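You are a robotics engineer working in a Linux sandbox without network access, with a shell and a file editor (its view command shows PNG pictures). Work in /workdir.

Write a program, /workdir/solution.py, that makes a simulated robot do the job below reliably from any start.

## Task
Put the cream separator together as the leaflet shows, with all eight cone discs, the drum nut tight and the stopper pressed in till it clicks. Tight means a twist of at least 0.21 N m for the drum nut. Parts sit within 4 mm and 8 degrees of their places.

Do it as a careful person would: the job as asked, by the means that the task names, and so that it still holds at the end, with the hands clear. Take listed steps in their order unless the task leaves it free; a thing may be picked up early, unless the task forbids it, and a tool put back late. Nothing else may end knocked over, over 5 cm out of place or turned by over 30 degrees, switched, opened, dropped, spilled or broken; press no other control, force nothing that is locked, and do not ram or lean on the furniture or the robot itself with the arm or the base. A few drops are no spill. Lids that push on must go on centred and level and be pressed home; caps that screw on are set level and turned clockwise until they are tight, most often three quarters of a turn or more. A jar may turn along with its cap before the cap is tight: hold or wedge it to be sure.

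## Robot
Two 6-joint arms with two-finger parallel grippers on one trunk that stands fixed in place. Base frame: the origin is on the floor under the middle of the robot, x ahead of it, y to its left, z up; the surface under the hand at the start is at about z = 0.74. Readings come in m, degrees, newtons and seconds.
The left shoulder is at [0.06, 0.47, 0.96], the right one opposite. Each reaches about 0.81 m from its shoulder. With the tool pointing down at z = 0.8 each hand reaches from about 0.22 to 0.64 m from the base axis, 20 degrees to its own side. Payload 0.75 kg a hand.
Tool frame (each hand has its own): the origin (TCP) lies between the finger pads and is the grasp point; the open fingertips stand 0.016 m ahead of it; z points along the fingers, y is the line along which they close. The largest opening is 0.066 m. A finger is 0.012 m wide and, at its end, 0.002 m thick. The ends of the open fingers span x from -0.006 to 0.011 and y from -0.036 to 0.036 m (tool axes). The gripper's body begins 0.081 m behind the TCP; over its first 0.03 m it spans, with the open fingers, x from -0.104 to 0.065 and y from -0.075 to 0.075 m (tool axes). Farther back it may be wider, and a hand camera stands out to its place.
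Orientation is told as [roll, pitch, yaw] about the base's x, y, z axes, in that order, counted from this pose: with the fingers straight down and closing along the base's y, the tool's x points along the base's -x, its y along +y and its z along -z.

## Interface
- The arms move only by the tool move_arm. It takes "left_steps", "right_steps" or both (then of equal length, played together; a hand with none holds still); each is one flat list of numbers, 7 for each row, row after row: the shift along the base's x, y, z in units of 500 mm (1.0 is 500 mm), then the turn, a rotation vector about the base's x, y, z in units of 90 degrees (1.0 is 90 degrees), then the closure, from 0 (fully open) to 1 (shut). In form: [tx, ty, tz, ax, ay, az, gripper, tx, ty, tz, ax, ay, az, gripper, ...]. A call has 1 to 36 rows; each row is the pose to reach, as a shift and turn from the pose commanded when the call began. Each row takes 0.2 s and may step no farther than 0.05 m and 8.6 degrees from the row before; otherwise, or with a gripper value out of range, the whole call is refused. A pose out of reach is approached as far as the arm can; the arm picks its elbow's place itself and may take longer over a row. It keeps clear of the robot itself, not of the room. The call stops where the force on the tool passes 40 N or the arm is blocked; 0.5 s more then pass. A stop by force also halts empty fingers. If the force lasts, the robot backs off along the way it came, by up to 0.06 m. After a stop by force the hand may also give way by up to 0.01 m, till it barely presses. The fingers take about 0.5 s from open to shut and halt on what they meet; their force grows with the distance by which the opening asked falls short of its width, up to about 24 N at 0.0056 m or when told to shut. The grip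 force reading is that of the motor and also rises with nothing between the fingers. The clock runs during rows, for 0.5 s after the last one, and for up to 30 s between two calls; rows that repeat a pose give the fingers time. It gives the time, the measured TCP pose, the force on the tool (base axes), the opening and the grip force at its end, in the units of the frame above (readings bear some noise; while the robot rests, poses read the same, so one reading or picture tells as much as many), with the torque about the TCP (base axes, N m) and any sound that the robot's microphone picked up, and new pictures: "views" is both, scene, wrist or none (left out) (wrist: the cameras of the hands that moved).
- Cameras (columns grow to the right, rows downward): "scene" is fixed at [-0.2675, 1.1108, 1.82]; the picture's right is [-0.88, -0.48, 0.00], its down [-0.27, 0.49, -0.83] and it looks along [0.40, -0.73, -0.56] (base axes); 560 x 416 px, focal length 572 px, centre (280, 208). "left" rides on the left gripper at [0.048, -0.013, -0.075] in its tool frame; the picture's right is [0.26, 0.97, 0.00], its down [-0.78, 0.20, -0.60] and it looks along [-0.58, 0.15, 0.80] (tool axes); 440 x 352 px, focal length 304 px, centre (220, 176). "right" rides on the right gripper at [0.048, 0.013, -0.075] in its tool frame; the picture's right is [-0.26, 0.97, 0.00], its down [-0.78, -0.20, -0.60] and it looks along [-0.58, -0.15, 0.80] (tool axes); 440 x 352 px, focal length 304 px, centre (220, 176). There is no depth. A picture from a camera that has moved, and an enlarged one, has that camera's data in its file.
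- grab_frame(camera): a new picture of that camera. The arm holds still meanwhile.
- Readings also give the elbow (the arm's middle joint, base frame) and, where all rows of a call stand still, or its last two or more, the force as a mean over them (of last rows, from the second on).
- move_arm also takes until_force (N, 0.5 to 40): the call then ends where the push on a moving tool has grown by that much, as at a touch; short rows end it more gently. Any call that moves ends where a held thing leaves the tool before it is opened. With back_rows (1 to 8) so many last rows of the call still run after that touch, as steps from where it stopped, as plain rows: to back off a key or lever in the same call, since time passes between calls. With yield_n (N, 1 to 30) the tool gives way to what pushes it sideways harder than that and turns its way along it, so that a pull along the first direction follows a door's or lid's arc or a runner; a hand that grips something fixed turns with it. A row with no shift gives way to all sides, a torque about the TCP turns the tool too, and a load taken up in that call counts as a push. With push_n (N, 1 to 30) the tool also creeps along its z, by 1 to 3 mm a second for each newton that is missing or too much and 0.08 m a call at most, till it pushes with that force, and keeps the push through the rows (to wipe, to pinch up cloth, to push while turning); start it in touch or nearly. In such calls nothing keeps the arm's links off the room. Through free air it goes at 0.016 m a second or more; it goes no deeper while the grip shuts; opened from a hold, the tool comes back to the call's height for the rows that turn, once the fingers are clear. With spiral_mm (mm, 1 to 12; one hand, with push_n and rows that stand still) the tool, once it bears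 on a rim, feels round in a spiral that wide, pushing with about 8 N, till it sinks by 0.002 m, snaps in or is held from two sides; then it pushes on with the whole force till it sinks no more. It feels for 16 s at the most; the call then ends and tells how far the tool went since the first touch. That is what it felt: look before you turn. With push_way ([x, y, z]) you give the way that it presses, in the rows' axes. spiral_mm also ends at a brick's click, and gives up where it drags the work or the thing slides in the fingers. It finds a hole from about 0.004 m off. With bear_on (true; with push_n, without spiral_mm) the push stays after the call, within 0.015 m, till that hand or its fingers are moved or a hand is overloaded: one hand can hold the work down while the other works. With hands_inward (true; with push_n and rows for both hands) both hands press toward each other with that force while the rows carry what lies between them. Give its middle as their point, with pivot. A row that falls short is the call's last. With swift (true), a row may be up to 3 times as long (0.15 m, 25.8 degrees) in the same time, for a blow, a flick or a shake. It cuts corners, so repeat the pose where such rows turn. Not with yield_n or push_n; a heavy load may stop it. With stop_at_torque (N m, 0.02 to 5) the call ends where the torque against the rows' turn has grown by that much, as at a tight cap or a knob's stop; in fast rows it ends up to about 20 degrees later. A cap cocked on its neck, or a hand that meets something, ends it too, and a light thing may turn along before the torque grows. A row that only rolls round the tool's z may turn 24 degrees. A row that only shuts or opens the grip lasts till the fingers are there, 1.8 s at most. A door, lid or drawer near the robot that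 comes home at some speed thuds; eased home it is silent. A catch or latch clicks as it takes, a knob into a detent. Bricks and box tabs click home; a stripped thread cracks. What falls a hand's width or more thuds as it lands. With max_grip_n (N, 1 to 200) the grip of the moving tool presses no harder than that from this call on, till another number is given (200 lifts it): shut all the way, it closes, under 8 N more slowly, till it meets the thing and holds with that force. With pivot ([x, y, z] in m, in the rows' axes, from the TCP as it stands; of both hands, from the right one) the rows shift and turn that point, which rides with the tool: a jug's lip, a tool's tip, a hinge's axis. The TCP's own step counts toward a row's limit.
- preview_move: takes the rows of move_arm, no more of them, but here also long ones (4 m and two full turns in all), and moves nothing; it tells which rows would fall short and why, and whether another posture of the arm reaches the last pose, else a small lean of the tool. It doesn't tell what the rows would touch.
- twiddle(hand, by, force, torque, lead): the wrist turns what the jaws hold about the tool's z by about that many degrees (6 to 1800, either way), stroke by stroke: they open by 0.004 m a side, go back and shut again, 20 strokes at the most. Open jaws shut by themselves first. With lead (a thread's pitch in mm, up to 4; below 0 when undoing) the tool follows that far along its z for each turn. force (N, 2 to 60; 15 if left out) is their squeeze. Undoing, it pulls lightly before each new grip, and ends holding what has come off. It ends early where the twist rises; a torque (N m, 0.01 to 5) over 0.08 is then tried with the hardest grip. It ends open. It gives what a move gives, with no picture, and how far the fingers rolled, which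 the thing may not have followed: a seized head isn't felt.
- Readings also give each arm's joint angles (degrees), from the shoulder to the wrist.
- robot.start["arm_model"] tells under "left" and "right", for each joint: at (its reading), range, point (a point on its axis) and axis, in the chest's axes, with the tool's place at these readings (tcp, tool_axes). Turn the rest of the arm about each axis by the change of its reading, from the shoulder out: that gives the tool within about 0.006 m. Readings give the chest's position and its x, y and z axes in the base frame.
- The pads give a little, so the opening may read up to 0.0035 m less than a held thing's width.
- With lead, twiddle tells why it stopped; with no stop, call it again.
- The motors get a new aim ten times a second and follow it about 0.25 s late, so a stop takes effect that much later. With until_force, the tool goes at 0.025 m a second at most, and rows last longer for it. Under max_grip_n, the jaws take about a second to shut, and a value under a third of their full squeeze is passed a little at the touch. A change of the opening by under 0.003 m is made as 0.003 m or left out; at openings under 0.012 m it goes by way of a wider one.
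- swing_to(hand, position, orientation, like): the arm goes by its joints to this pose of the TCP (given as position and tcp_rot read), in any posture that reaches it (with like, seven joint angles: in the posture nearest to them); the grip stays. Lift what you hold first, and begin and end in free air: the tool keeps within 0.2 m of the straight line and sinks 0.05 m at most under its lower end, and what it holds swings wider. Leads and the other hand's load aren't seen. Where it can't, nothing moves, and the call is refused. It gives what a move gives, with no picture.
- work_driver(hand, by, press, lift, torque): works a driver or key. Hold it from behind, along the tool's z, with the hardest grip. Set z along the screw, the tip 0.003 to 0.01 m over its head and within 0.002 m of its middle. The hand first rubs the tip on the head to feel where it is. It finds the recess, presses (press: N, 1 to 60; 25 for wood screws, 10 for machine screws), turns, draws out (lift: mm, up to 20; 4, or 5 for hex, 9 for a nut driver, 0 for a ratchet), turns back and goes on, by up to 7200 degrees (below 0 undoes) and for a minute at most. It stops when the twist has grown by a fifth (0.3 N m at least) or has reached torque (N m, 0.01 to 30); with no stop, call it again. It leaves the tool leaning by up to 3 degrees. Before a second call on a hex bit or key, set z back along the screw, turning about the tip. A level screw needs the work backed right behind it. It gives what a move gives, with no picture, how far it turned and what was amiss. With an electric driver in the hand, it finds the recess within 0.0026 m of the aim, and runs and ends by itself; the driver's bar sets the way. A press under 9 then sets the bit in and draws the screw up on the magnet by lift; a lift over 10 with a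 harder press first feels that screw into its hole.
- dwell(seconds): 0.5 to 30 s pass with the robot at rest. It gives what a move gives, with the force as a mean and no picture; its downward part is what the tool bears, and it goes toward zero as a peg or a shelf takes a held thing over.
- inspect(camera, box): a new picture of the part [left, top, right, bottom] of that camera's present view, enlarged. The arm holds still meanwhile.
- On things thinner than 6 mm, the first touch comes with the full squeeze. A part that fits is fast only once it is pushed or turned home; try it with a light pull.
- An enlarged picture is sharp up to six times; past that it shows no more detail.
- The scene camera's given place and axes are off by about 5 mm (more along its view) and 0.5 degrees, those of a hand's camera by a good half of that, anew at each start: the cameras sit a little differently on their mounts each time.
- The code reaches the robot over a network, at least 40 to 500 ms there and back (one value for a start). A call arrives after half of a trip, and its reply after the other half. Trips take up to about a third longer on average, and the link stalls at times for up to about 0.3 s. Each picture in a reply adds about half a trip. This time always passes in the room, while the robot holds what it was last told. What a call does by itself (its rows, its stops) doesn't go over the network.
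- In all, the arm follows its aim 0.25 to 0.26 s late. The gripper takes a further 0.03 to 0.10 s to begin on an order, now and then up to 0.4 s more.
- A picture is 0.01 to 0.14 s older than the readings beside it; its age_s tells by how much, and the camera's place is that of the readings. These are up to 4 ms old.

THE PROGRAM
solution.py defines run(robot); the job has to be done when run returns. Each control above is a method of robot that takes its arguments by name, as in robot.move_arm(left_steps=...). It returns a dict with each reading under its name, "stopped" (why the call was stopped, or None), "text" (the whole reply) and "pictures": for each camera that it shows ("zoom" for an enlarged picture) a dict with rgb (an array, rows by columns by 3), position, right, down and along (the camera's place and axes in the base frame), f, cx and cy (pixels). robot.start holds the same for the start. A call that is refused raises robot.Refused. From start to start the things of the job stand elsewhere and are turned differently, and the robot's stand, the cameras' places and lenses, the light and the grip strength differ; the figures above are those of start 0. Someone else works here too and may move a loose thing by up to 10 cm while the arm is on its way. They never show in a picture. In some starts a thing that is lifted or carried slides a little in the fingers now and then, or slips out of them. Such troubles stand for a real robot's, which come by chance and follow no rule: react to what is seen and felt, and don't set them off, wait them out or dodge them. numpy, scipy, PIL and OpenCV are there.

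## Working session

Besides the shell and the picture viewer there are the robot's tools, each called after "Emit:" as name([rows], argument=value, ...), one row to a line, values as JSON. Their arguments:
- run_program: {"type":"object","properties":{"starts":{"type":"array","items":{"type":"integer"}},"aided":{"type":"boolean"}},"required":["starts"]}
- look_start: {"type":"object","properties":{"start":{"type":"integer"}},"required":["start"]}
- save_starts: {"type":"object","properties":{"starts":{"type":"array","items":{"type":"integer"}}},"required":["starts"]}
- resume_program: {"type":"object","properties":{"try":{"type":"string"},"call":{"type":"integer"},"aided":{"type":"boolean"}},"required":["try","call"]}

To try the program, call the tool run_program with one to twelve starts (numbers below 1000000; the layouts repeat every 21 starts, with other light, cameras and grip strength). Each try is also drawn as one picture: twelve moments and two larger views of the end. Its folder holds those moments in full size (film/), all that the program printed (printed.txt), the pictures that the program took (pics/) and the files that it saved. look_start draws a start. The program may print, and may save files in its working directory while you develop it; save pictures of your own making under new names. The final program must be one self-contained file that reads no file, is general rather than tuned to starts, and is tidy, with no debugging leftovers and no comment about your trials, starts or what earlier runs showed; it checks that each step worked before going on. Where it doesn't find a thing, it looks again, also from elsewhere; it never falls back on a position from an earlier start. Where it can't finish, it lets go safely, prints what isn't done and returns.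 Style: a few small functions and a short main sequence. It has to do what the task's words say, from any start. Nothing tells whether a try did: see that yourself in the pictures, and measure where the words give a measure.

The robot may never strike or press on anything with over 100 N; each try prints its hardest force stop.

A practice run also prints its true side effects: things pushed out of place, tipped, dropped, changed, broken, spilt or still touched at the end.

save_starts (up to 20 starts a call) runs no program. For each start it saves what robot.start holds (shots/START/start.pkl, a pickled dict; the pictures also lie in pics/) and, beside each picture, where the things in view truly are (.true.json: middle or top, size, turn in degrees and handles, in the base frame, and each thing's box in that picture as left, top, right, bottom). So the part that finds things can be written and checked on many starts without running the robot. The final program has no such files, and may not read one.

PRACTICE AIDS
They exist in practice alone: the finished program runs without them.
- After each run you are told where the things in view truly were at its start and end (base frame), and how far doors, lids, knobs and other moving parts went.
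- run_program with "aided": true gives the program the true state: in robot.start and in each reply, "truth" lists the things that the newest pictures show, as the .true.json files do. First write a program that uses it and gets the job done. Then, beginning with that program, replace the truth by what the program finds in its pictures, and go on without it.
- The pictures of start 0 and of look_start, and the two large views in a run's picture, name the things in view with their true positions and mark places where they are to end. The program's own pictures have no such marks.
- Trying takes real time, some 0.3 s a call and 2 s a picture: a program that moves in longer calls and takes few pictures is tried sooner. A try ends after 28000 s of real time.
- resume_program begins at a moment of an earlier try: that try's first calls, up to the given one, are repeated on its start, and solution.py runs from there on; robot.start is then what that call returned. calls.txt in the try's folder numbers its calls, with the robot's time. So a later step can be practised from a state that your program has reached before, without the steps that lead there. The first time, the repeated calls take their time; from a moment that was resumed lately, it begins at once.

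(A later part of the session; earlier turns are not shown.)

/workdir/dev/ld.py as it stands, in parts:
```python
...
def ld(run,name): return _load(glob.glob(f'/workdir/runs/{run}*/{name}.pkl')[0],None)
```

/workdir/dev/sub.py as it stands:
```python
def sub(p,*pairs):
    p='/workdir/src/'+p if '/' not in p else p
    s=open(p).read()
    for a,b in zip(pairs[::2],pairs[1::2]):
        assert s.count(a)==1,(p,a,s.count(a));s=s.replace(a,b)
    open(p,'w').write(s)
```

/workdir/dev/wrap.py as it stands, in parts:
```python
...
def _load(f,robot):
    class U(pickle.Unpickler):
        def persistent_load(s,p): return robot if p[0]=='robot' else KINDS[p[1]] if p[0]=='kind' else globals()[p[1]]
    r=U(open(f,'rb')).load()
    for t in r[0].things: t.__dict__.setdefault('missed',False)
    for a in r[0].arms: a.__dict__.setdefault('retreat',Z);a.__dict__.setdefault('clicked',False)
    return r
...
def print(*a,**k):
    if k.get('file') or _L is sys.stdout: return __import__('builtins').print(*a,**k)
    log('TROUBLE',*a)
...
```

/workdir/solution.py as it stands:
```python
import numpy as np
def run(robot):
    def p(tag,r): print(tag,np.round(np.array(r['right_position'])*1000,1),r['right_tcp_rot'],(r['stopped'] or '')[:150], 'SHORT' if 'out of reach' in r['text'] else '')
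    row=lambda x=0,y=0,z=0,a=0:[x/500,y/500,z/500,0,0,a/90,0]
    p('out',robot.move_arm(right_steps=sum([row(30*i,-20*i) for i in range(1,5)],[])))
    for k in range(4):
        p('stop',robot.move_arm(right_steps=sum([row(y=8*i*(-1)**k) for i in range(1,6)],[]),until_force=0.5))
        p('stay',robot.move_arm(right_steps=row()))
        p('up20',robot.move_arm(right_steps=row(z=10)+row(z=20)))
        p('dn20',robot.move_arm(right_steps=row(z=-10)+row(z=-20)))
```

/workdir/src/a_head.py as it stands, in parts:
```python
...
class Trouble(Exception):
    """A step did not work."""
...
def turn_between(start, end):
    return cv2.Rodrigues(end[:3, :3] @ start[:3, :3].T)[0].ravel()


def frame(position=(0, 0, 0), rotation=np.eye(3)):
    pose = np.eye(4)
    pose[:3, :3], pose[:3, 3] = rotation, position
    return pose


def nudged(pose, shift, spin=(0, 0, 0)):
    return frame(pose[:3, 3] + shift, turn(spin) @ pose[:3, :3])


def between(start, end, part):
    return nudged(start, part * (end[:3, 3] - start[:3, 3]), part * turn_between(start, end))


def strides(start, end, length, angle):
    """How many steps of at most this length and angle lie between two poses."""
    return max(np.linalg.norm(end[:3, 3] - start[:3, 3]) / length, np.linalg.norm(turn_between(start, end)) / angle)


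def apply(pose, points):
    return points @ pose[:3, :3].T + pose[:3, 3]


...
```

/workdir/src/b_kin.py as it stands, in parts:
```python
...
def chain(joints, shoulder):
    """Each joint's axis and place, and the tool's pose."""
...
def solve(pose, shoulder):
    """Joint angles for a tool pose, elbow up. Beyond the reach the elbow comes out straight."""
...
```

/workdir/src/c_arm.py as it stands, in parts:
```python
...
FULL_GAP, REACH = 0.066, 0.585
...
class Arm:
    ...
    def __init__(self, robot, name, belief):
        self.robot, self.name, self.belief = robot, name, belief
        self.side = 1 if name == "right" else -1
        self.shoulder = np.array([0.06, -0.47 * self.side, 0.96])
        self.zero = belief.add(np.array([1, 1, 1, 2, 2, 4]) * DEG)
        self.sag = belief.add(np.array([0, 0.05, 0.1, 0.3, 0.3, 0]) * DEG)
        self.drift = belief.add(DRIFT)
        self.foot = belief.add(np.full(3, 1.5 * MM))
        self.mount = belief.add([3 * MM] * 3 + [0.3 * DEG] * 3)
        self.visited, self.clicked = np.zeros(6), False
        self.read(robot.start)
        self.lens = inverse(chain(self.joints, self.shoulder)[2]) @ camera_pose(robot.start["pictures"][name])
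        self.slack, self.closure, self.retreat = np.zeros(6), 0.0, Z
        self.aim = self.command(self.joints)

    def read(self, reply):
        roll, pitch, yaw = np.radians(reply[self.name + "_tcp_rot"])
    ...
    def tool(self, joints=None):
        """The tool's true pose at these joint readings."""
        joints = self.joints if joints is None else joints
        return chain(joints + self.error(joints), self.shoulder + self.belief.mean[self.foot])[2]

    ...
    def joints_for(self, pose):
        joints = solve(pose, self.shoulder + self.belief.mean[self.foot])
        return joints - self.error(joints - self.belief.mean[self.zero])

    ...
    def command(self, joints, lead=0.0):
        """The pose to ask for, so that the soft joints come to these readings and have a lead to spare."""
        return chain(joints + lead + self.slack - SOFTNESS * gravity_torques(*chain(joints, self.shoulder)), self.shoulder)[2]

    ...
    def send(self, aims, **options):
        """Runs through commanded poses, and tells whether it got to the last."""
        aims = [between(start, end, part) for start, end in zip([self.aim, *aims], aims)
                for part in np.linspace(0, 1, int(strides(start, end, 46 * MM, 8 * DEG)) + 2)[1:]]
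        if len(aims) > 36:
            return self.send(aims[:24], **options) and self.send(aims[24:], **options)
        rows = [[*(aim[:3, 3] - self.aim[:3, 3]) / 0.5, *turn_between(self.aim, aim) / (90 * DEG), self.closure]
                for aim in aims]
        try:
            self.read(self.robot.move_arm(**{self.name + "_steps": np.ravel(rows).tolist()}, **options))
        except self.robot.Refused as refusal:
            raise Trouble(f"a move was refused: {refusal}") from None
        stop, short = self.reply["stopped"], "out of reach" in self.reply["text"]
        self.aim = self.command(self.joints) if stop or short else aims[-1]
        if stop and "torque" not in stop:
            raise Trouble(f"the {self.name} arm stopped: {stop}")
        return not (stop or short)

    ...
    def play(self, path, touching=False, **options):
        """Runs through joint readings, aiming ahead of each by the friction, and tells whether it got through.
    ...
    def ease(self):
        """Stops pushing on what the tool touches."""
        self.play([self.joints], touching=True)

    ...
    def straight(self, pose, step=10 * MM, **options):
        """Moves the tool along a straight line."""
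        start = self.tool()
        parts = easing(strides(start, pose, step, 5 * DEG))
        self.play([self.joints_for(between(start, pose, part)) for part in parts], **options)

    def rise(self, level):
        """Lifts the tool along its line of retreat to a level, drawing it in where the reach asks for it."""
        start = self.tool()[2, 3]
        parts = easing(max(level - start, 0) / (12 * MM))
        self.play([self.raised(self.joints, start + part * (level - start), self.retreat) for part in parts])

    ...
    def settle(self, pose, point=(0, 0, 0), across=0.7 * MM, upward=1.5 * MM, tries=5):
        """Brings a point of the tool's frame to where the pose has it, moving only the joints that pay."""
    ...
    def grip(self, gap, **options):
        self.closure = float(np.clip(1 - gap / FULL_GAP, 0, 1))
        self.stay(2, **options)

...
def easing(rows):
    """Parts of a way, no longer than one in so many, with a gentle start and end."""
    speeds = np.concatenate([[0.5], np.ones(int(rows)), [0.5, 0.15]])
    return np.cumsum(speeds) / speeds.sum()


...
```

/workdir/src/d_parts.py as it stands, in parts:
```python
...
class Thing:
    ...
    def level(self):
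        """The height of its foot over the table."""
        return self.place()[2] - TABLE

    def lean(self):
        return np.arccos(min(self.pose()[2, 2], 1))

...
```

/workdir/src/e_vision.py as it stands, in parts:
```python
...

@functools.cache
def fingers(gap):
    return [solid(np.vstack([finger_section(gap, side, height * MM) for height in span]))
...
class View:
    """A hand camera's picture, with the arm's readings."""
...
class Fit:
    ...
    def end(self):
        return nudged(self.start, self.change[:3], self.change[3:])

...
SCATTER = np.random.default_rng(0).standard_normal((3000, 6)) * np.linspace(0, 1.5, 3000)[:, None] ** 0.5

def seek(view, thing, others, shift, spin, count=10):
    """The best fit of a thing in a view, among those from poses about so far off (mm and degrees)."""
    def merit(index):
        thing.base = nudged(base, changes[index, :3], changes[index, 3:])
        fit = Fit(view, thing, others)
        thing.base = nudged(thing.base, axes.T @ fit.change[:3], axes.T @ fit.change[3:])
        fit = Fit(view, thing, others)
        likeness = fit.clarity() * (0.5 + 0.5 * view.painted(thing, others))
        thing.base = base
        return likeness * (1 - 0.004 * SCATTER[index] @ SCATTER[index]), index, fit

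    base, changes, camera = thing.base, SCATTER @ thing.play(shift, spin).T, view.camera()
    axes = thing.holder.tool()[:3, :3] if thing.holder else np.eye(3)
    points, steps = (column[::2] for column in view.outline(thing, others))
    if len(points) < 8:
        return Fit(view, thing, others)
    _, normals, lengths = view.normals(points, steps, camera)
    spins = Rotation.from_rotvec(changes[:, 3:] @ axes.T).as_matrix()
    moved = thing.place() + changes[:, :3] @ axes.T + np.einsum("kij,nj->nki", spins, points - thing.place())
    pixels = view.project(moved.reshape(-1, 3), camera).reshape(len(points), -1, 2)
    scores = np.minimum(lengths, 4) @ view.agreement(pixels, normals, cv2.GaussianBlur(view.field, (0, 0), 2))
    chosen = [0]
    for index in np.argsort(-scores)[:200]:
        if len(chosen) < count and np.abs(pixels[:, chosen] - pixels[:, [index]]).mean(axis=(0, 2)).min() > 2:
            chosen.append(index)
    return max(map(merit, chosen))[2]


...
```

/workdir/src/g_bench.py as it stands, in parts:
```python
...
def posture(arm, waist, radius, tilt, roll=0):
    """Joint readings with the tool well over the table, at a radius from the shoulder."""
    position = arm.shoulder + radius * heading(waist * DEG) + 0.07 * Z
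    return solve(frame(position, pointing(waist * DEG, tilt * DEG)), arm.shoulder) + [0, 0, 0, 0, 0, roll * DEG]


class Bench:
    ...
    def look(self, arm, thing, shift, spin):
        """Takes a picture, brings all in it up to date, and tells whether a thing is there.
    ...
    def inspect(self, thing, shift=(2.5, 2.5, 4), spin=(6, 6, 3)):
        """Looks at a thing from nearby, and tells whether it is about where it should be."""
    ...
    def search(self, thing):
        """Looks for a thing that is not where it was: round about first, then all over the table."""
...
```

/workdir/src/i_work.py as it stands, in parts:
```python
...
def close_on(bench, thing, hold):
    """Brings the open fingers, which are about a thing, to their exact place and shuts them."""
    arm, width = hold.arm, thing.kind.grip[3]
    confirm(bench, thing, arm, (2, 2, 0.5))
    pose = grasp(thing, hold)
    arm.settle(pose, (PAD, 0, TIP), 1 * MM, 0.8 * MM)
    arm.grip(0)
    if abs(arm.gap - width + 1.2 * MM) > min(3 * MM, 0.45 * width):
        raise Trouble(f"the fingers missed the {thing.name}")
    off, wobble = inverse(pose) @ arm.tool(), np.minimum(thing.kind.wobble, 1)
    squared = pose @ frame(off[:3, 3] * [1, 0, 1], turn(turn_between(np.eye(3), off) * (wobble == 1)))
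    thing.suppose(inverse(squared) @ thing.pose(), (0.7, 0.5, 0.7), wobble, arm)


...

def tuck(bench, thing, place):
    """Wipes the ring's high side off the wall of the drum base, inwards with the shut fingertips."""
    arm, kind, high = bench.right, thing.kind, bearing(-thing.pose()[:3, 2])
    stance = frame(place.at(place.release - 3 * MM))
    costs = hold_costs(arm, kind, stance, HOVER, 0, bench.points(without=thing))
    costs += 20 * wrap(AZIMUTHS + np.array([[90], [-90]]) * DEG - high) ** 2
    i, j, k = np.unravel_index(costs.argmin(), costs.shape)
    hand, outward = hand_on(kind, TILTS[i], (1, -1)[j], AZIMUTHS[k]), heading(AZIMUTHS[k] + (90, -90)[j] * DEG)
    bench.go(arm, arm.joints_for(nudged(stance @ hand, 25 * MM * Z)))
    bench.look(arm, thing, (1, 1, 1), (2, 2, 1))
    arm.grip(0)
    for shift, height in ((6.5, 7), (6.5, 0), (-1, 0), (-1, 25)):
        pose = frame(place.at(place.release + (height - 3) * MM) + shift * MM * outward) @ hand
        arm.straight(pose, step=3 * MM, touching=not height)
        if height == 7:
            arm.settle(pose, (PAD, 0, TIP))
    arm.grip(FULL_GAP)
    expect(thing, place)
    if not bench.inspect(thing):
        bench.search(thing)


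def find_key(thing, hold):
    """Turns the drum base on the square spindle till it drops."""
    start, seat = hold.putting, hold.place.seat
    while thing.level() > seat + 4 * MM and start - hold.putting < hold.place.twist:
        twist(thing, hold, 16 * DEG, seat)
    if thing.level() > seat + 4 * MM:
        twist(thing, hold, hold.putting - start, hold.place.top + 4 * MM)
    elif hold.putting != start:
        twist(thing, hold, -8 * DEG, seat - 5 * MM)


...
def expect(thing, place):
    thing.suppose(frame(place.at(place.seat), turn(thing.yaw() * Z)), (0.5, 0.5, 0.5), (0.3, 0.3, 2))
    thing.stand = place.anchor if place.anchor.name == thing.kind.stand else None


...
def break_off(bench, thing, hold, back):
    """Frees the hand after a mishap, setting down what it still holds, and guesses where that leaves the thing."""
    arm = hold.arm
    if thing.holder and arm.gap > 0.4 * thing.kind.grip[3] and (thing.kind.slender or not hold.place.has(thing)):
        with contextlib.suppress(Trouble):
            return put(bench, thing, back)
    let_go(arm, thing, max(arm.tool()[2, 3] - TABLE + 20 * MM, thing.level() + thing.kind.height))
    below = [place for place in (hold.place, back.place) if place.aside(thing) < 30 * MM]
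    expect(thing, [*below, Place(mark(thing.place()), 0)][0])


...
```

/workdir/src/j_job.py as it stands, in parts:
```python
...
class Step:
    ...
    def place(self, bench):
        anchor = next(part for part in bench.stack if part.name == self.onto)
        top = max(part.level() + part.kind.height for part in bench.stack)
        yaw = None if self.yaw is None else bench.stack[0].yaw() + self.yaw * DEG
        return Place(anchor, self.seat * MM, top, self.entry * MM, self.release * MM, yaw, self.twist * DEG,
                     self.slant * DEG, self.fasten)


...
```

```bash
cd /workdir; cat > /tmp/e3.py <<'E'
exec(open('dev/sub.py').read())
sub('c_arm.py','''        self.aim = self.command(self.joints)

    def read''','''        self.aim = self.commanded = self.command(self.joints)

    def read''','''zip([self.aim, *aims], aims)''','''zip([self.commanded, *aims], aims)''',
'''        rows = [[*(aim[:3, 3] - self.aim[:3, 3]) / 0.5, *turn_between(self.aim, aim) / (90 * DEG), self.closure]
                for aim in aims]''','''        rows = [[*(aim - self.commanded)[:3, 3] / 0.5, *turn_between(self.commanded, aim) / (90 * DEG), self.closure]
                for aim in aims]''',
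'''        self.aim = self.command(self.joints) if stop or short else aims[-1]
''','''        self.slack *= not (stop or short)
        self.aim = self.command(self.joints) if stop or short else aims[-1]
        self.commanded = chain(self.joints, self.shoulder)[2] if stop else self.aim
''','''        start = self.tool()
        parts = easing(strides(start, pose, step, 5 * DEG))
        self.play([self.joints_for(between(start, pose, part)) for part in parts], **options)
''','''        start = self.tool()
        parts = easing(strides(start, pose, step, 5 * DEG))
        self.play([self.joints_for(between(start, pose, part)) for part in parts], **options)
        if np.linalg.norm((self.tool() - pose)[:3, 3]) > 22 * MM:
            self.ease()
            raise Trouble(f"something is in the way of the {self.name} hand")
''')
s=open('src/i_work.py').read()
a=s.index('    bench.go(arm, arm.joints_for(nudged(stance @ hand, 25 * MM * Z)))');b=s.index('def find_key')
s=s[:a]+'''    try:
        bench.go(arm, posture(arm, *PARKED[arm.name]))
        arm.grip(0)
        bench.go(arm, arm.joints_for(nudged(stance @ hand, 25 * MM * Z)))
        bench.look(arm, thing, (1, 1, 1), (2, 2, 1))
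        for shift, height in ((6.5, 7), (6.5, 0), (-2, 0), (-2, -5)):
            pose = frame(place.at(place.release + (height - 3) * MM) + shift * MM * outward) @ hand
            arm.straight(pose, step=3 * MM, touching=height <= 0)
            if height > 0:
                arm.settle(pose, (PAD, 0, TIP))
    except Trouble as trouble:
        print(trouble)
    arm.ease()
    arm.rise(TABLE + place.top + HOVER)
    arm.grip(FULL_GAP)
    expect(thing, place)
    if not bench.inspect(thing):
        bench.search(thing)


'''+s[b:]
s=s.replace("        bench.go(arm, posture(arm, *PARKED[arm.name]))\n        arm.grip(0)\n","        arm.grip(0)\n")
s=s.replace('''"""Wipes the ring's high side off the wall of the drum base, inwards with the shut fingertips."""''','''"""Wipes the ring's high side off the wall of the drum base and down, with the shut fingertips."""''')
open('src/i_work.py','w').write(s)
sub('j_job.py','''            with contextlib.suppress(Trouble):
                tuck(bench, thing, place)
''','''            tuck(bench, thing, place)
''')
E
python3 /tmp/e3.py; sed -i "s/a.__dict__.setdefault('clicked',False)/a.__dict__.setdefault('clicked',False);a.__dict__.setdefault('commanded',a.aim)/" dev/wrap.py
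cat > dev/evl.py <<'E'
# re-runs the post-placement looks of aided runs with variants and compares with the truth
exec(open('/workdir/dev/ld.py').read())
import re
log=lambda *a:0
def cases(pat):
    for d in sorted(glob.glob('/workdir/runs/'+pat)):
        L=open(d+'/log.txt').read().split('\n')
        for i,l in enumerate(L):
            if 'MOVED' in l and 'truth' in L[i-1] and ' look ' in L[i-2]:
                n=int(re.match(r'\[(\d+)\]',l)[1]);m=re.search(r'truth (\[.*?\]) (\[.*?\]) yaw \S+ tilt (\S+)',L[i-1])
                yield d,n,np.array(eval(m[1])),eval(m[2]),float(m[3])
def relook(d,n):
    b,arm,pic,thing,a=_load(f'{d}/v_{n:04d}.pkl',None)
    b.picture=lambda arm: View(arm,pic)
    ok=b.look(arm,thing,*a);return b,thing,ok
E
cat > /tmp/t7.py <<'E'
exec(open('/workdir/dev/evl.py').read())
import inspect as I
src0=''.join(open(f).read() for f in ['/workdir/src/e_vision.py'])
a=src0.index('def seek');b_=src0.index('@functools.cache\ndef peaks');base=src0[a:b_]
def variant(k):
    s=base.replace("return likeness * (1 - 0.004 * SCATTER[index] @ SCATTER[index]), index, fit",f"off = np.linalg.solve(thing.play(shift, spin), np.concatenate([axes.T @ (fit.end() - start)[:3, 3], axes.T @ turn_between(start, fit.end())]))\n        return likeness * (1 - {k} * (1 - 1 / (1 + off[:5] @ off[:5] / 3))), index, fit").replace("    axes = thing.holder","    start = thing.pose()\n    axes = thing.holder")
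    exec(s if k else base,globals())
out=[]
C=list(cases(sys.argv[1]))
for d,n,c,zz,tilt in C:
    row=[]
    for k in (0,.15,.3):
        variant(k);b,t,ok=relook(d,n)
        if t.level()<.1: break
        row.append(((apply(t.pose(),t.kind.height/2*Z)[2]-c[2])/MM,t.lean()/DEG,ok))
    if row: print(d[-7:],n,t.name.replace(' ','_'),f'tilt {tilt:.0f}',' | '.join(f'{e:5.1f} {l:4.1f}{"" if ok else " BAD"}' for e,l,ok in row),flush=True)
E
(python3 /tmp/t7.py '050_*' > /tmp/o1.txt 2>&1 &  python3 /tmp/t7.py '051_start7[0126]' > /tmp/o2.txt 2>&1; wait); cat /tmp/o1.txt /tmp/o2.txt | awk '{n[$3]++; a[$3]+=$6; b[$3]+=$9; c[$3]+=$12; A[$3]+=$6^2;B[$3]+=$9^2;C[$3]+=$12^2} END{for(k in n) printf "%-16s %3d  mean %5.1f %5.1f %5.1f rms %5.1f %5.1f %5.1f\n",k,n[k],a[k]/n[k],b[k]/n[k],c[k]/n[k],sqrt(A[k]/n[k]),sqrt(B[k]/n[k]),sqrt(C[k]/n[k])}'; cat /tmp/o1.txt /tmp/o2.txt | awk '$6>2.9||$6<-2.9||$12>2.9||$12<-2.9||$5>2'
```

```text
                   4  mean   0.0   0.0   0.0 rms   0.0   0.0   0.0
line              10  mean   0.0   0.0   0.0 rms   0.0   0.0   0.0
recent             2  mean   0.0   0.0   0.0 rms   0.0   0.0   0.0
object             2  mean   0.0   0.0   0.0 rms   0.0   0.0   0.0
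Traceback (most recent call last):
  File "/tmp/t7.py", line 13, in <module>
    variant(k);b,t,ok=relook(d,n)
                      ~~~~~~^^^^^
  File "<string>", line 15, in relook
  File "<string>", line 2078, in <lambda>
  File "<string>", line 2097, in _
  File "<string>", line 759, in __init__
AttributeError: 'NoneType' object has no attribute 'arm'
Traceback (most recent call last):
  File "/tmp/t7.py", line 13, in <module>
    variant(k);b,t,ok=relook(d,n)
                      ~~~~~~^^^^^
  File "<string>", line 15, in relook
  File "<string>", line 2078, in <lambda>
  File "<string>", line 2097, in _
  File "<string>", line 759, in __init__
AttributeError: 'NoneType' object has no attribute 'arm'
```

```bash
cd /workdir; ls; ls dev; wc -l src/*.py; cat dev/mk.sh
```

```text
__pycache__
dev
pics
runs
shots
solution.py
src
start0
a1.py
a2.py
a3.py
a4.py
a5.py
a6.py
a7.py
a8.py
a9.py
b1.py
b2.py
c1.py
c2.py
c3.py
c4.py
c5.py
c6.py
c7.py
c8.py
cage.py
cams0.pkl
cup.py
cup2.py
d1.py
d2.py
d3.py
d4.py
dry.py
dv.py
dw.py
e1.py
e2.py
e3.py
e4.py
e5.py
e6.py
ev.sh
evl.py
explib.py
feas.py
geo.py
ld.py
lf.py
lg.sh
lie.py
m.png
m2.png
m3.png
map.py
map2.py
maps.py
marg.py
mk.sh
mont.py
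nut.sh
off.py
poses1.pkl
pp.py
pushopts.py
r1.py
r10.py
r11.py
r12.py
r13.py
r14.py
r2.py
r3.py
r4.py
r5.py
r6.py
r7.py
r8.py
r9.py
refit.py
seg.sh
sf.py
shape.py
shape2.py
st.py
sub.py
sum.sh
sv.py
t1.py
takemap.py
th1.npy
top.py
wrap.py
    83 src/a_head.py
    44 src/b_kin.py
   246 src/c_arm.py
   234 src/d_parts.py
   291 src/e_vision.py
   161 src/f_plan.py
   251 src/g_bench.py
   228 src/h_plan.py
   380 src/i_work.py
   102 src/j_job.py
  2020 total
#!/bin/bash
# mk.sh runfile LAST [try tag]
cd /workdir
{ cat src/*.py; echo; echo "DRAW=${DRAW:-True};LAST=$2;FIRST=${FIRST:-0}"; if [ -n "$3" ]; then echo "RESUME='$(ls -d /workdir/runs/$3*)/ck_$4.pkl'"; else echo "RESUME=None"; fi; cat dev/wrap.py dev/$1.py; } > solution.py
python3 -m py_compile solution.py
[ -n "$3" ] && grep -h "CHECKPOINT $4 " runs/$3*/log.txt; ls -d runs/$3* | tail -1
```

```bash
cd /workdir; cat src/a_head.py src/b_kin.py src/c_arm.py
```

```text
"""Puts the cream separator together.

The hand cameras find every part by fitting its outline to the pictures. The same fits calibrate the soft arms.
Each part is then picked, measured in the hand, set in its place and checked there.
"""
import contextlib
import copy
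import dataclasses
import functools
import itertools
from dataclasses import dataclass

import cv2
import numpy as np
from scipy.spatial import ConvexHull
from scipy.spatial.transform import Rotation

MM, DEG = 1e-3, np.pi / 180
TABLE = 0.74
X, Y, Z = np.eye(3)


class Trouble(Exception):
    """A step did not work."""


# ---------------------------------------------------------------- geometry

def turn(vector):
    return cv2.Rodrigues(np.asarray(vector, float))[0]


def turn_between(start, end):
    return cv2.Rodrigues(end[:3, :3] @ start[:3, :3].T)[0].ravel()


def frame(position=(0, 0, 0), rotation=np.eye(3)):
    pose = np.eye(4)
    pose[:3, :3], pose[:3, 3] = rotation, position
    return pose


def nudged(pose, shift, spin=(0, 0, 0)):
    return frame(pose[:3, 3] + shift, turn(spin) @ pose[:3, :3])


def between(start, end, part):
    return nudged(start, part * (end[:3, 3] - start[:3, 3]), part * turn_between(start, end))


def strides(start, end, length, angle):
    """How many steps of at most this length and angle lie between two poses."""
    return max(np.linalg.norm(end[:3, 3] - start[:3, 3]) / length, np.linalg.norm(turn_between(start, end)) / angle)


def apply(pose, points):
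    return points @ pose[:3, :3].T + pose[:3, 3]


def inverse(pose):
    return frame(-pose[:3, :3].T @ pose[:3, 3], pose[:3, :3].T)


def unit(vectors):
    return vectors / (np.linalg.norm(vectors, axis=-1, keepdims=True) + 1e-12)


def wrap(angle, period=2 * np.pi):
    return (angle + period / 2) % period - period / 2


def heading(angle):
    return np.array([np.cos(angle), np.sin(angle), 0.0])


def bearing(vector):
    return np.arctan2(vector[1], vector[0])


def pointing(yaw, tilt=0.0, roll=0.0):
    """Tool axes with the fingers down, leant by tilt towards the direction yaw and by roll to its left."""
    return turn(yaw * Z) @ turn(-tilt * Y) @ turn(roll * X) @ np.diag([-1.0, 1, -1])


# ---------------------------------------------------------------- kinematics

LINKS = np.array([[0, 0, 0], [0.06, 0, 0.3], [0, 0, 0.3], [0, 0, 0], [0, 0, 0], [0, 0, 0.1997]])
AXES = np.array([Z, Y, Y, Z, Y, Z])
LOWEST = np.array([-120, -95, 33, -120, 13, -168]) * DEG
HIGHEST = np.array([120, 68, 170, 120, 119, 168]) * DEG


def chain(joints, shoulder):
    """Each joint's axis and place, and the tool's pose."""
    place, rotation, axes, places = shoulder, np.eye(3), [], []
    for angle, axis, link in zip(joints, AXES, LINKS):
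        axes.append(rotation @ axis)
        places.append(place)
        rotation = rotation @ turn(angle * axis)
        place = place + rotation @ link
    return np.array(axes), np.array(places), frame(place, rotation)


def solve(pose, shoulder):
    """Joint angles for a tool pose, elbow up. Beyond the reach the elbow comes out straight."""
    upper, fore, crook = np.linalg.norm(LINKS[1]), LINKS[2, 2], np.arctan2(LINKS[1, 0], LINKS[1, 2])
    wrist = pose[:3, 3] - pose[:3, 2] * LINKS[5, 2] - shoulder
    elbow = np.arccos(np.clip((wrist @ wrist - upper ** 2 - fore ** 2) / (2 * upper * fore), -1, 1))
    lean = np.arctan2(np.hypot(*wrist[:2]), wrist[2]) - np.arctan2(fore * np.sin(elbow), upper + fore * np.cos(elbow))
    hand = (turn(bearing(wrist) * Z) @ turn((lean + elbow) * Y)).T @ pose[:3, :3]
    return np.array([bearing(wrist), lean - crook, elbow + crook, np.arctan2(hand[1, 2], hand[0, 2]),
                     np.arccos(np.clip(hand[2, 2], -1, 1)), np.arctan2(hand[2, 1], -hand[2, 0])])


def within_limits(joints):
    return bool(np.all((joints > LOWEST) & (joints < HIGHEST)))


def gravity_torques(axes, places, tool):
    masses = ((0.8, places[1] + 0.7 * (places[2] - places[1]), 2), (0.7, places[2] + 0.6 * (places[3] - places[2]), 3),
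              (0.9, places[3] + 0.08 * tool[:3, 2], 6))
    torques = np.zeros(6)
    for mass, centre, borne_by in masses:
        lever = centre - places
        torques[:borne_by] += (9.81 * mass * (axes[:, 1] * lever[:, 0] - axes[:, 0] * lever[:, 1]))[:borne_by]
    return torques


# ---------------------------------------------------------------- estimation

class Filter:
    """One Gaussian over the errors of both arms and the poses of all things."""

    def __init__(self):
        self.mean, self.cov = np.zeros(0), np.zeros((0, 0))

    def add(self, spread):
        slots = np.arange(len(self.mean), len(self.mean) + len(spread))
        self.mean, self.cov = np.pad(self.mean, (0, len(spread))), np.pad(self.cov, (0, len(spread)))
        self.forget(slots, spread)
        return slots

    def forget(self, slots, spread, keep=0.0):
        self.mean[slots] *= keep
        self.cov[slots] *= keep
        self.cov[:, slots] *= keep
        self.cov[slots, slots] += (1 - keep ** 2) * np.square(spread)

    def update(self, jacobian, prior, change, posterior):
        gain = np.linalg.solve(prior, jacobian @ self.cov).T
        self.mean += gain @ change
        self.cov -= gain @ (prior - posterior) @ gain.T
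        self.cov = (self.cov + self.cov.T) / 2


# ---------------------------------------------------------------- arms

FULL_GAP, REACH = 0.066, 0.585
FRICTION = np.array([0.17, 0.2, 0.5, 0.17, 0.1, 0.37]) * DEG
STICTION, SOFTNESS = 0.3 * DEG, np.array([0, 0.15, 0.16, 0.35, 0.35, 0]) * DEG
DRIFT = np.array([0.06, 0.06, 0.08, 0.15, 0.15, 0.15]) * DEG


class Arm:
    """One arm: its calibration, and moves that allow for the friction in its joints."""

    def __init__(self, robot, name, belief):
        self.robot, self.name, self.belief = robot, name, belief
        self.side = 1 if name == "right" else -1
        self.shoulder = np.array([0.06, -0.47 * self.side, 0.96])
        self.zero = belief.add(np.array([1, 1, 1, 2, 2, 4]) * DEG)
        self.sag = belief.add(np.array([0, 0.05, 0.1, 0.3, 0.3, 0]) * DEG)
        self.drift = belief.add(DRIFT)
        self.foot = belief.add(np.full(3, 1.5 * MM))
        self.mount = belief.add([3 * MM] * 3 + [0.3 * DEG] * 3)
        self.visited, self.clicked = np.zeros(6), False
        self.read(robot.start)
        self.lens = inverse(chain(self.joints, self.shoulder)[2]) @ camera_pose(robot.start["pictures"][name])
        self.slack, self.closure, self.retreat = np.zeros(6), 0.0, Z
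        self.aim = self.commanded = self.command(self.joints)

    def read(self, reply):
        roll, pitch, yaw = np.radians(reply[self.name + "_tcp_rot"])
        self.joints = solve(frame(reply[self.name + "_position"], pointing(yaw, -pitch, roll)), self.shoulder)
        self.gap, self.reply = reply[self.name + "_finger_gap"], reply
        self.clicked |= any(sound in reply["text"] for sound in ("snap", "click"))
        self.visit(self.joints)

    def force(self):
        return np.array(self.reply[self.name + "_ft_force"])

    def visit(self, joints):
        """The part of the joints' error that depends on posture fades with the way from where it was seen."""
        self.belief.forget(self.drift, DRIFT, keep=np.exp(-np.abs(joints - self.visited).sum() / 1.5))
        self.visited = joints

    def error(self, joints):
        mean = self.belief.mean
        return mean[self.zero] + mean[self.drift] + mean[self.sag] * gravity_torques(*chain(joints, self.shoulder))

    def tool(self, joints=None):
        """The tool's true pose at these joint readings."""
        joints = self.joints if joints is None else joints
        return chain(joints + self.error(joints), self.shoulder + self.belief.mean[self.foot])[2]

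    def camera_in_tool(self):
        mount = self.belief.mean[self.mount]
        return nudged(self.lens, mount[:3], mount[3:])

    def joints_for(self, pose):
        joints = solve(pose, self.shoulder + self.belief.mean[self.foot])
        return joints - self.error(joints - self.belief.mean[self.zero])

    def jacobian(self, point, slots, joints=None):
        """How a frame that rides with the tool at this point moves with the state; slots hold its own error."""
        joints = self.joints if joints is None else joints
        axes, places, tool = chain(joints + self.error(joints), self.shoulder + self.belief.mean[self.foot])
        by_joint = np.hstack([np.cross(axes, point - places), axes]).T
        result = np.zeros((6, len(self.belief.mean)))
        result[:, self.zero] = result[:, self.drift] = by_joint
        result[:, self.sag] = by_joint * gravity_torques(*chain(joints, self.shoulder))
        result[:3, self.foot] = np.eye(3)
        result[:, slots] = np.kron(np.eye(2), tool[:3, :3])
        return result

    def friction(self, joints):
        band = FRICTION.copy()
        band[1] += 0.07 * DEG * abs(gravity_torques(*chain(joints, self.shoulder))[1])
        return band

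    def command(self, joints, lead=0.0):
        """The pose to ask for, so that the soft joints come to these readings and have a lead to spare."""
        return chain(joints + lead + self.slack - SOFTNESS * gravity_torques(*chain(joints, self.shoulder)), self.shoulder)[2]

    def lead(self):
        """By how much each joint is asked to go further than it is."""
        return solve(self.aim, self.shoulder) - solve(self.command(self.joints), self.shoulder)

    def send(self, aims, **options):
        """Runs through commanded poses, and tells whether it got to the last."""
        aims = [between(start, end, part) for start, end in zip([self.commanded, *aims], aims)
                for part in np.linspace(0, 1, int(strides(start, end, 46 * MM, 8 * DEG)) + 2)[1:]]
        if len(aims) > 36:
            return self.send(aims[:24], **options) and self.send(aims[24:], **options)
        rows = [[*(aim - self.commanded)[:3, 3] / 0.5, *turn_between(self.commanded, aim) / (90 * DEG), self.closure]
                for aim in aims]
        try:
            self.read(self.robot.move_arm(**{self.name + "_steps": np.ravel(rows).tolist()}, **options))
        except self.robot.Refused as refusal:
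            raise Trouble(f"a move was refused: {refusal}") from None
        stop, short = self.reply["stopped"], "out of reach" in self.reply["text"]
        self.slack *= not (stop or short)
        self.aim = self.command(self.joints) if stop or short else aims[-1]
        self.commanded = chain(self.joints, self.shoulder)[2] if stop else self.aim
        if stop and "torque" not in stop:
            raise Trouble(f"the {self.name} arm stopped: {stop}")
        return not (stop or short)

    def stay(self, rows=1, **options):
        self.send([self.aim] * rows, **options)

    def play(self, path, touching=False, **options):
        """Runs through joint readings, aiming ahead of each by the friction, and tells whether it got through.

        Where the aim lies further ahead than friction explains, that is taken for sag, or in touch for a push.
        """
        for first in range(0, len(path), 36):
            furthest, band, travel, aims = self.joints, self.friction(path[-1]), np.zeros(6), []
            lead = np.clip(self.lead(), -band - STICTION, band + STICTION)
            self.slack += 0 if touching else self.lead() - lead
            for goal in path[first:first + 36]:
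                step = goal - furthest
                moving = (step * lead > 0) | (np.abs(step) > 0.3 * band)
                ahead = 0.8 * band if touching else np.maximum(np.sign(step) * lead, 0.8 * band)
                lead = np.where(moving, np.sign(step) * ahead, lead)
                travel = np.where(moving, np.where(step * travel > 0, travel, 0) + step, travel)
                furthest = np.where(moving, goal, furthest)
                aims.append(self.command(goal, lead))
            if not self.send(aims, **options):
                return False
            made = np.abs(travel) - np.sign(travel) * (goal - self.joints)
            slid = (made > np.maximum(0.6 * np.abs(travel), 2.5 * STICTION)) & (not touching)
            self.slack += slid * (self.lead() - np.sign(travel) * band)
        return True

    def ease(self):
        """Stops pushing on what the tool touches."""
        self.play([self.joints], touching=True)

    def bear_down(self, pose, point):
        """Presses down with a point of the tool, harder and harder, till something clicks, and tells whether it did.

        The joints are asked for as much more as they will give, so that the tool does not wander from the pose.
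        """
        bias, floor, pose = np.zeros(6), pose[2, 3] - 4 * MM, pose.copy()
        for force in range(4, 50, 2):
            pose[2, 3] = self.tool()[2, 3]
            goal = self.joints_for(pose)
            bias += 0.7 * (goal - self.joints)
            give = SOFTNESS * force * self.jacobian(apply(pose, point), self.mount)[2, self.zero]
            self.send([self.command(goal + bias - give)] * 2)
            if self.clicked or self.tool()[2, 3] < floor or np.linalg.norm(self.force()) > 36:
                break
        self.send([between(self.aim, self.command(goal), part) for part in easing(3)])
        return self.clicked

    def straight(self, pose, step=10 * MM, **options):
        """Moves the tool along a straight line."""
        start = self.tool()
        parts = easing(strides(start, pose, step, 5 * DEG))
        self.play([self.joints_for(between(start, pose, part)) for part in parts], **options)
        if np.linalg.norm((self.tool() - pose)[:3, 3]) > 22 * MM:
            self.ease()
            raise Trouble(f"something is in the way of the {self.name} hand")

    def rise(self, level):
        """Lifts the tool along its line of retreat to a level, drawing it in where the reach asks for it."""
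        start = self.tool()[2, 3]
        parts = easing(max(level - start, 0) / (12 * MM))
        self.play([self.raised(self.joints, start + part * (level - start), self.retreat) for part in parts])

    def raised(self, joints, level, way=Z):
        pose = self.tool(joints)
        pose[:3, 3] += max(level - pose[2, 3], 0) * way
        wrist = pose[:3, 3] - pose[:3, 2] * LINKS[5, 2] - self.shoulder
        pose[:2, 3] -= wrist[:2] * max(0, 1 - np.sqrt(max(REACH ** 2 - wrist[2] ** 2, 0.04)) / np.hypot(*wrist[:2]))
        return self.joints_for(pose)

    def settle(self, pose, point=(0, 0, 0), across=0.7 * MM, upward=1.5 * MM, tries=5):
        """Brings a point of the tool's frame to where the pose has it, moving only the joints that pay."""
        scale = 1 / np.array([across, across, upward, 1.2 * DEG, 1.2 * DEG, 2.5 * DEG])
        for _ in range(tries):
            tool, band, lead = self.tool(), self.friction(self.joints), self.lead()
            here = apply(tool, np.array(point))
            error = scale * np.concatenate([apply(pose, np.array(point)) - here, turn_between(tool, pose)])
            slopes = scale[:, None] * self.jacobian(here, self.mount)[:, self.zero]
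            if error @ error < 1.5:
                return
            if abs(self.force()[2]) > 15:
                return self.ease()
            best, least = None, error @ error
            for chosen in itertools.product((0, 1), repeat=6):
                step = np.linalg.lstsq(slopes * chosen, error, rcond=None)[0] * chosen
                slack = np.clip(band - np.sign(step) * lead, 0, None)
                scatter = np.linalg.norm(slopes, axis=0) * (0.04 * DEG + 0.15 * slack) * chosen
                cost = np.sum((error - slopes @ step) ** 2) + scatter @ scatter
                if cost < least:
                    best, least = step, cost
            if best is None:
                return
            self.play([self.joints + best * min(1, 6 * DEG / np.abs(best).max())])

    def grip(self, gap, **options):
        self.closure = float(np.clip(1 - gap / FULL_GAP, 0, 1))
        self.stay(2, **options)

    def sweep(self, start, goal, step=28 * MM):
        """Rows that ease from one set of joint readings to another."""
        probes = [chain(start + (goal - start) * part, self.shoulder)[2] for part in np.linspace(0, 1, 7)]
        rows = max(strides(a, b, step, 6 * DEG) for a, b in zip(probes, probes[1:]))
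        return [start + (goal - start) * part for part in easing(6 * rows)]


def easing(rows):
    """Parts of a way, no longer than one in so many, with a gentle start and end."""
    speeds = np.concatenate([[0.5], np.ones(int(rows)), [0.5, 0.15]])
    return np.cumsum(speeds) / speeds.sum()


def camera_pose(picture):
    left, _, right = np.linalg.svd(np.column_stack([picture["right"], picture["down"], picture["along"]]))
    return frame(picture["position"], left @ right)
```

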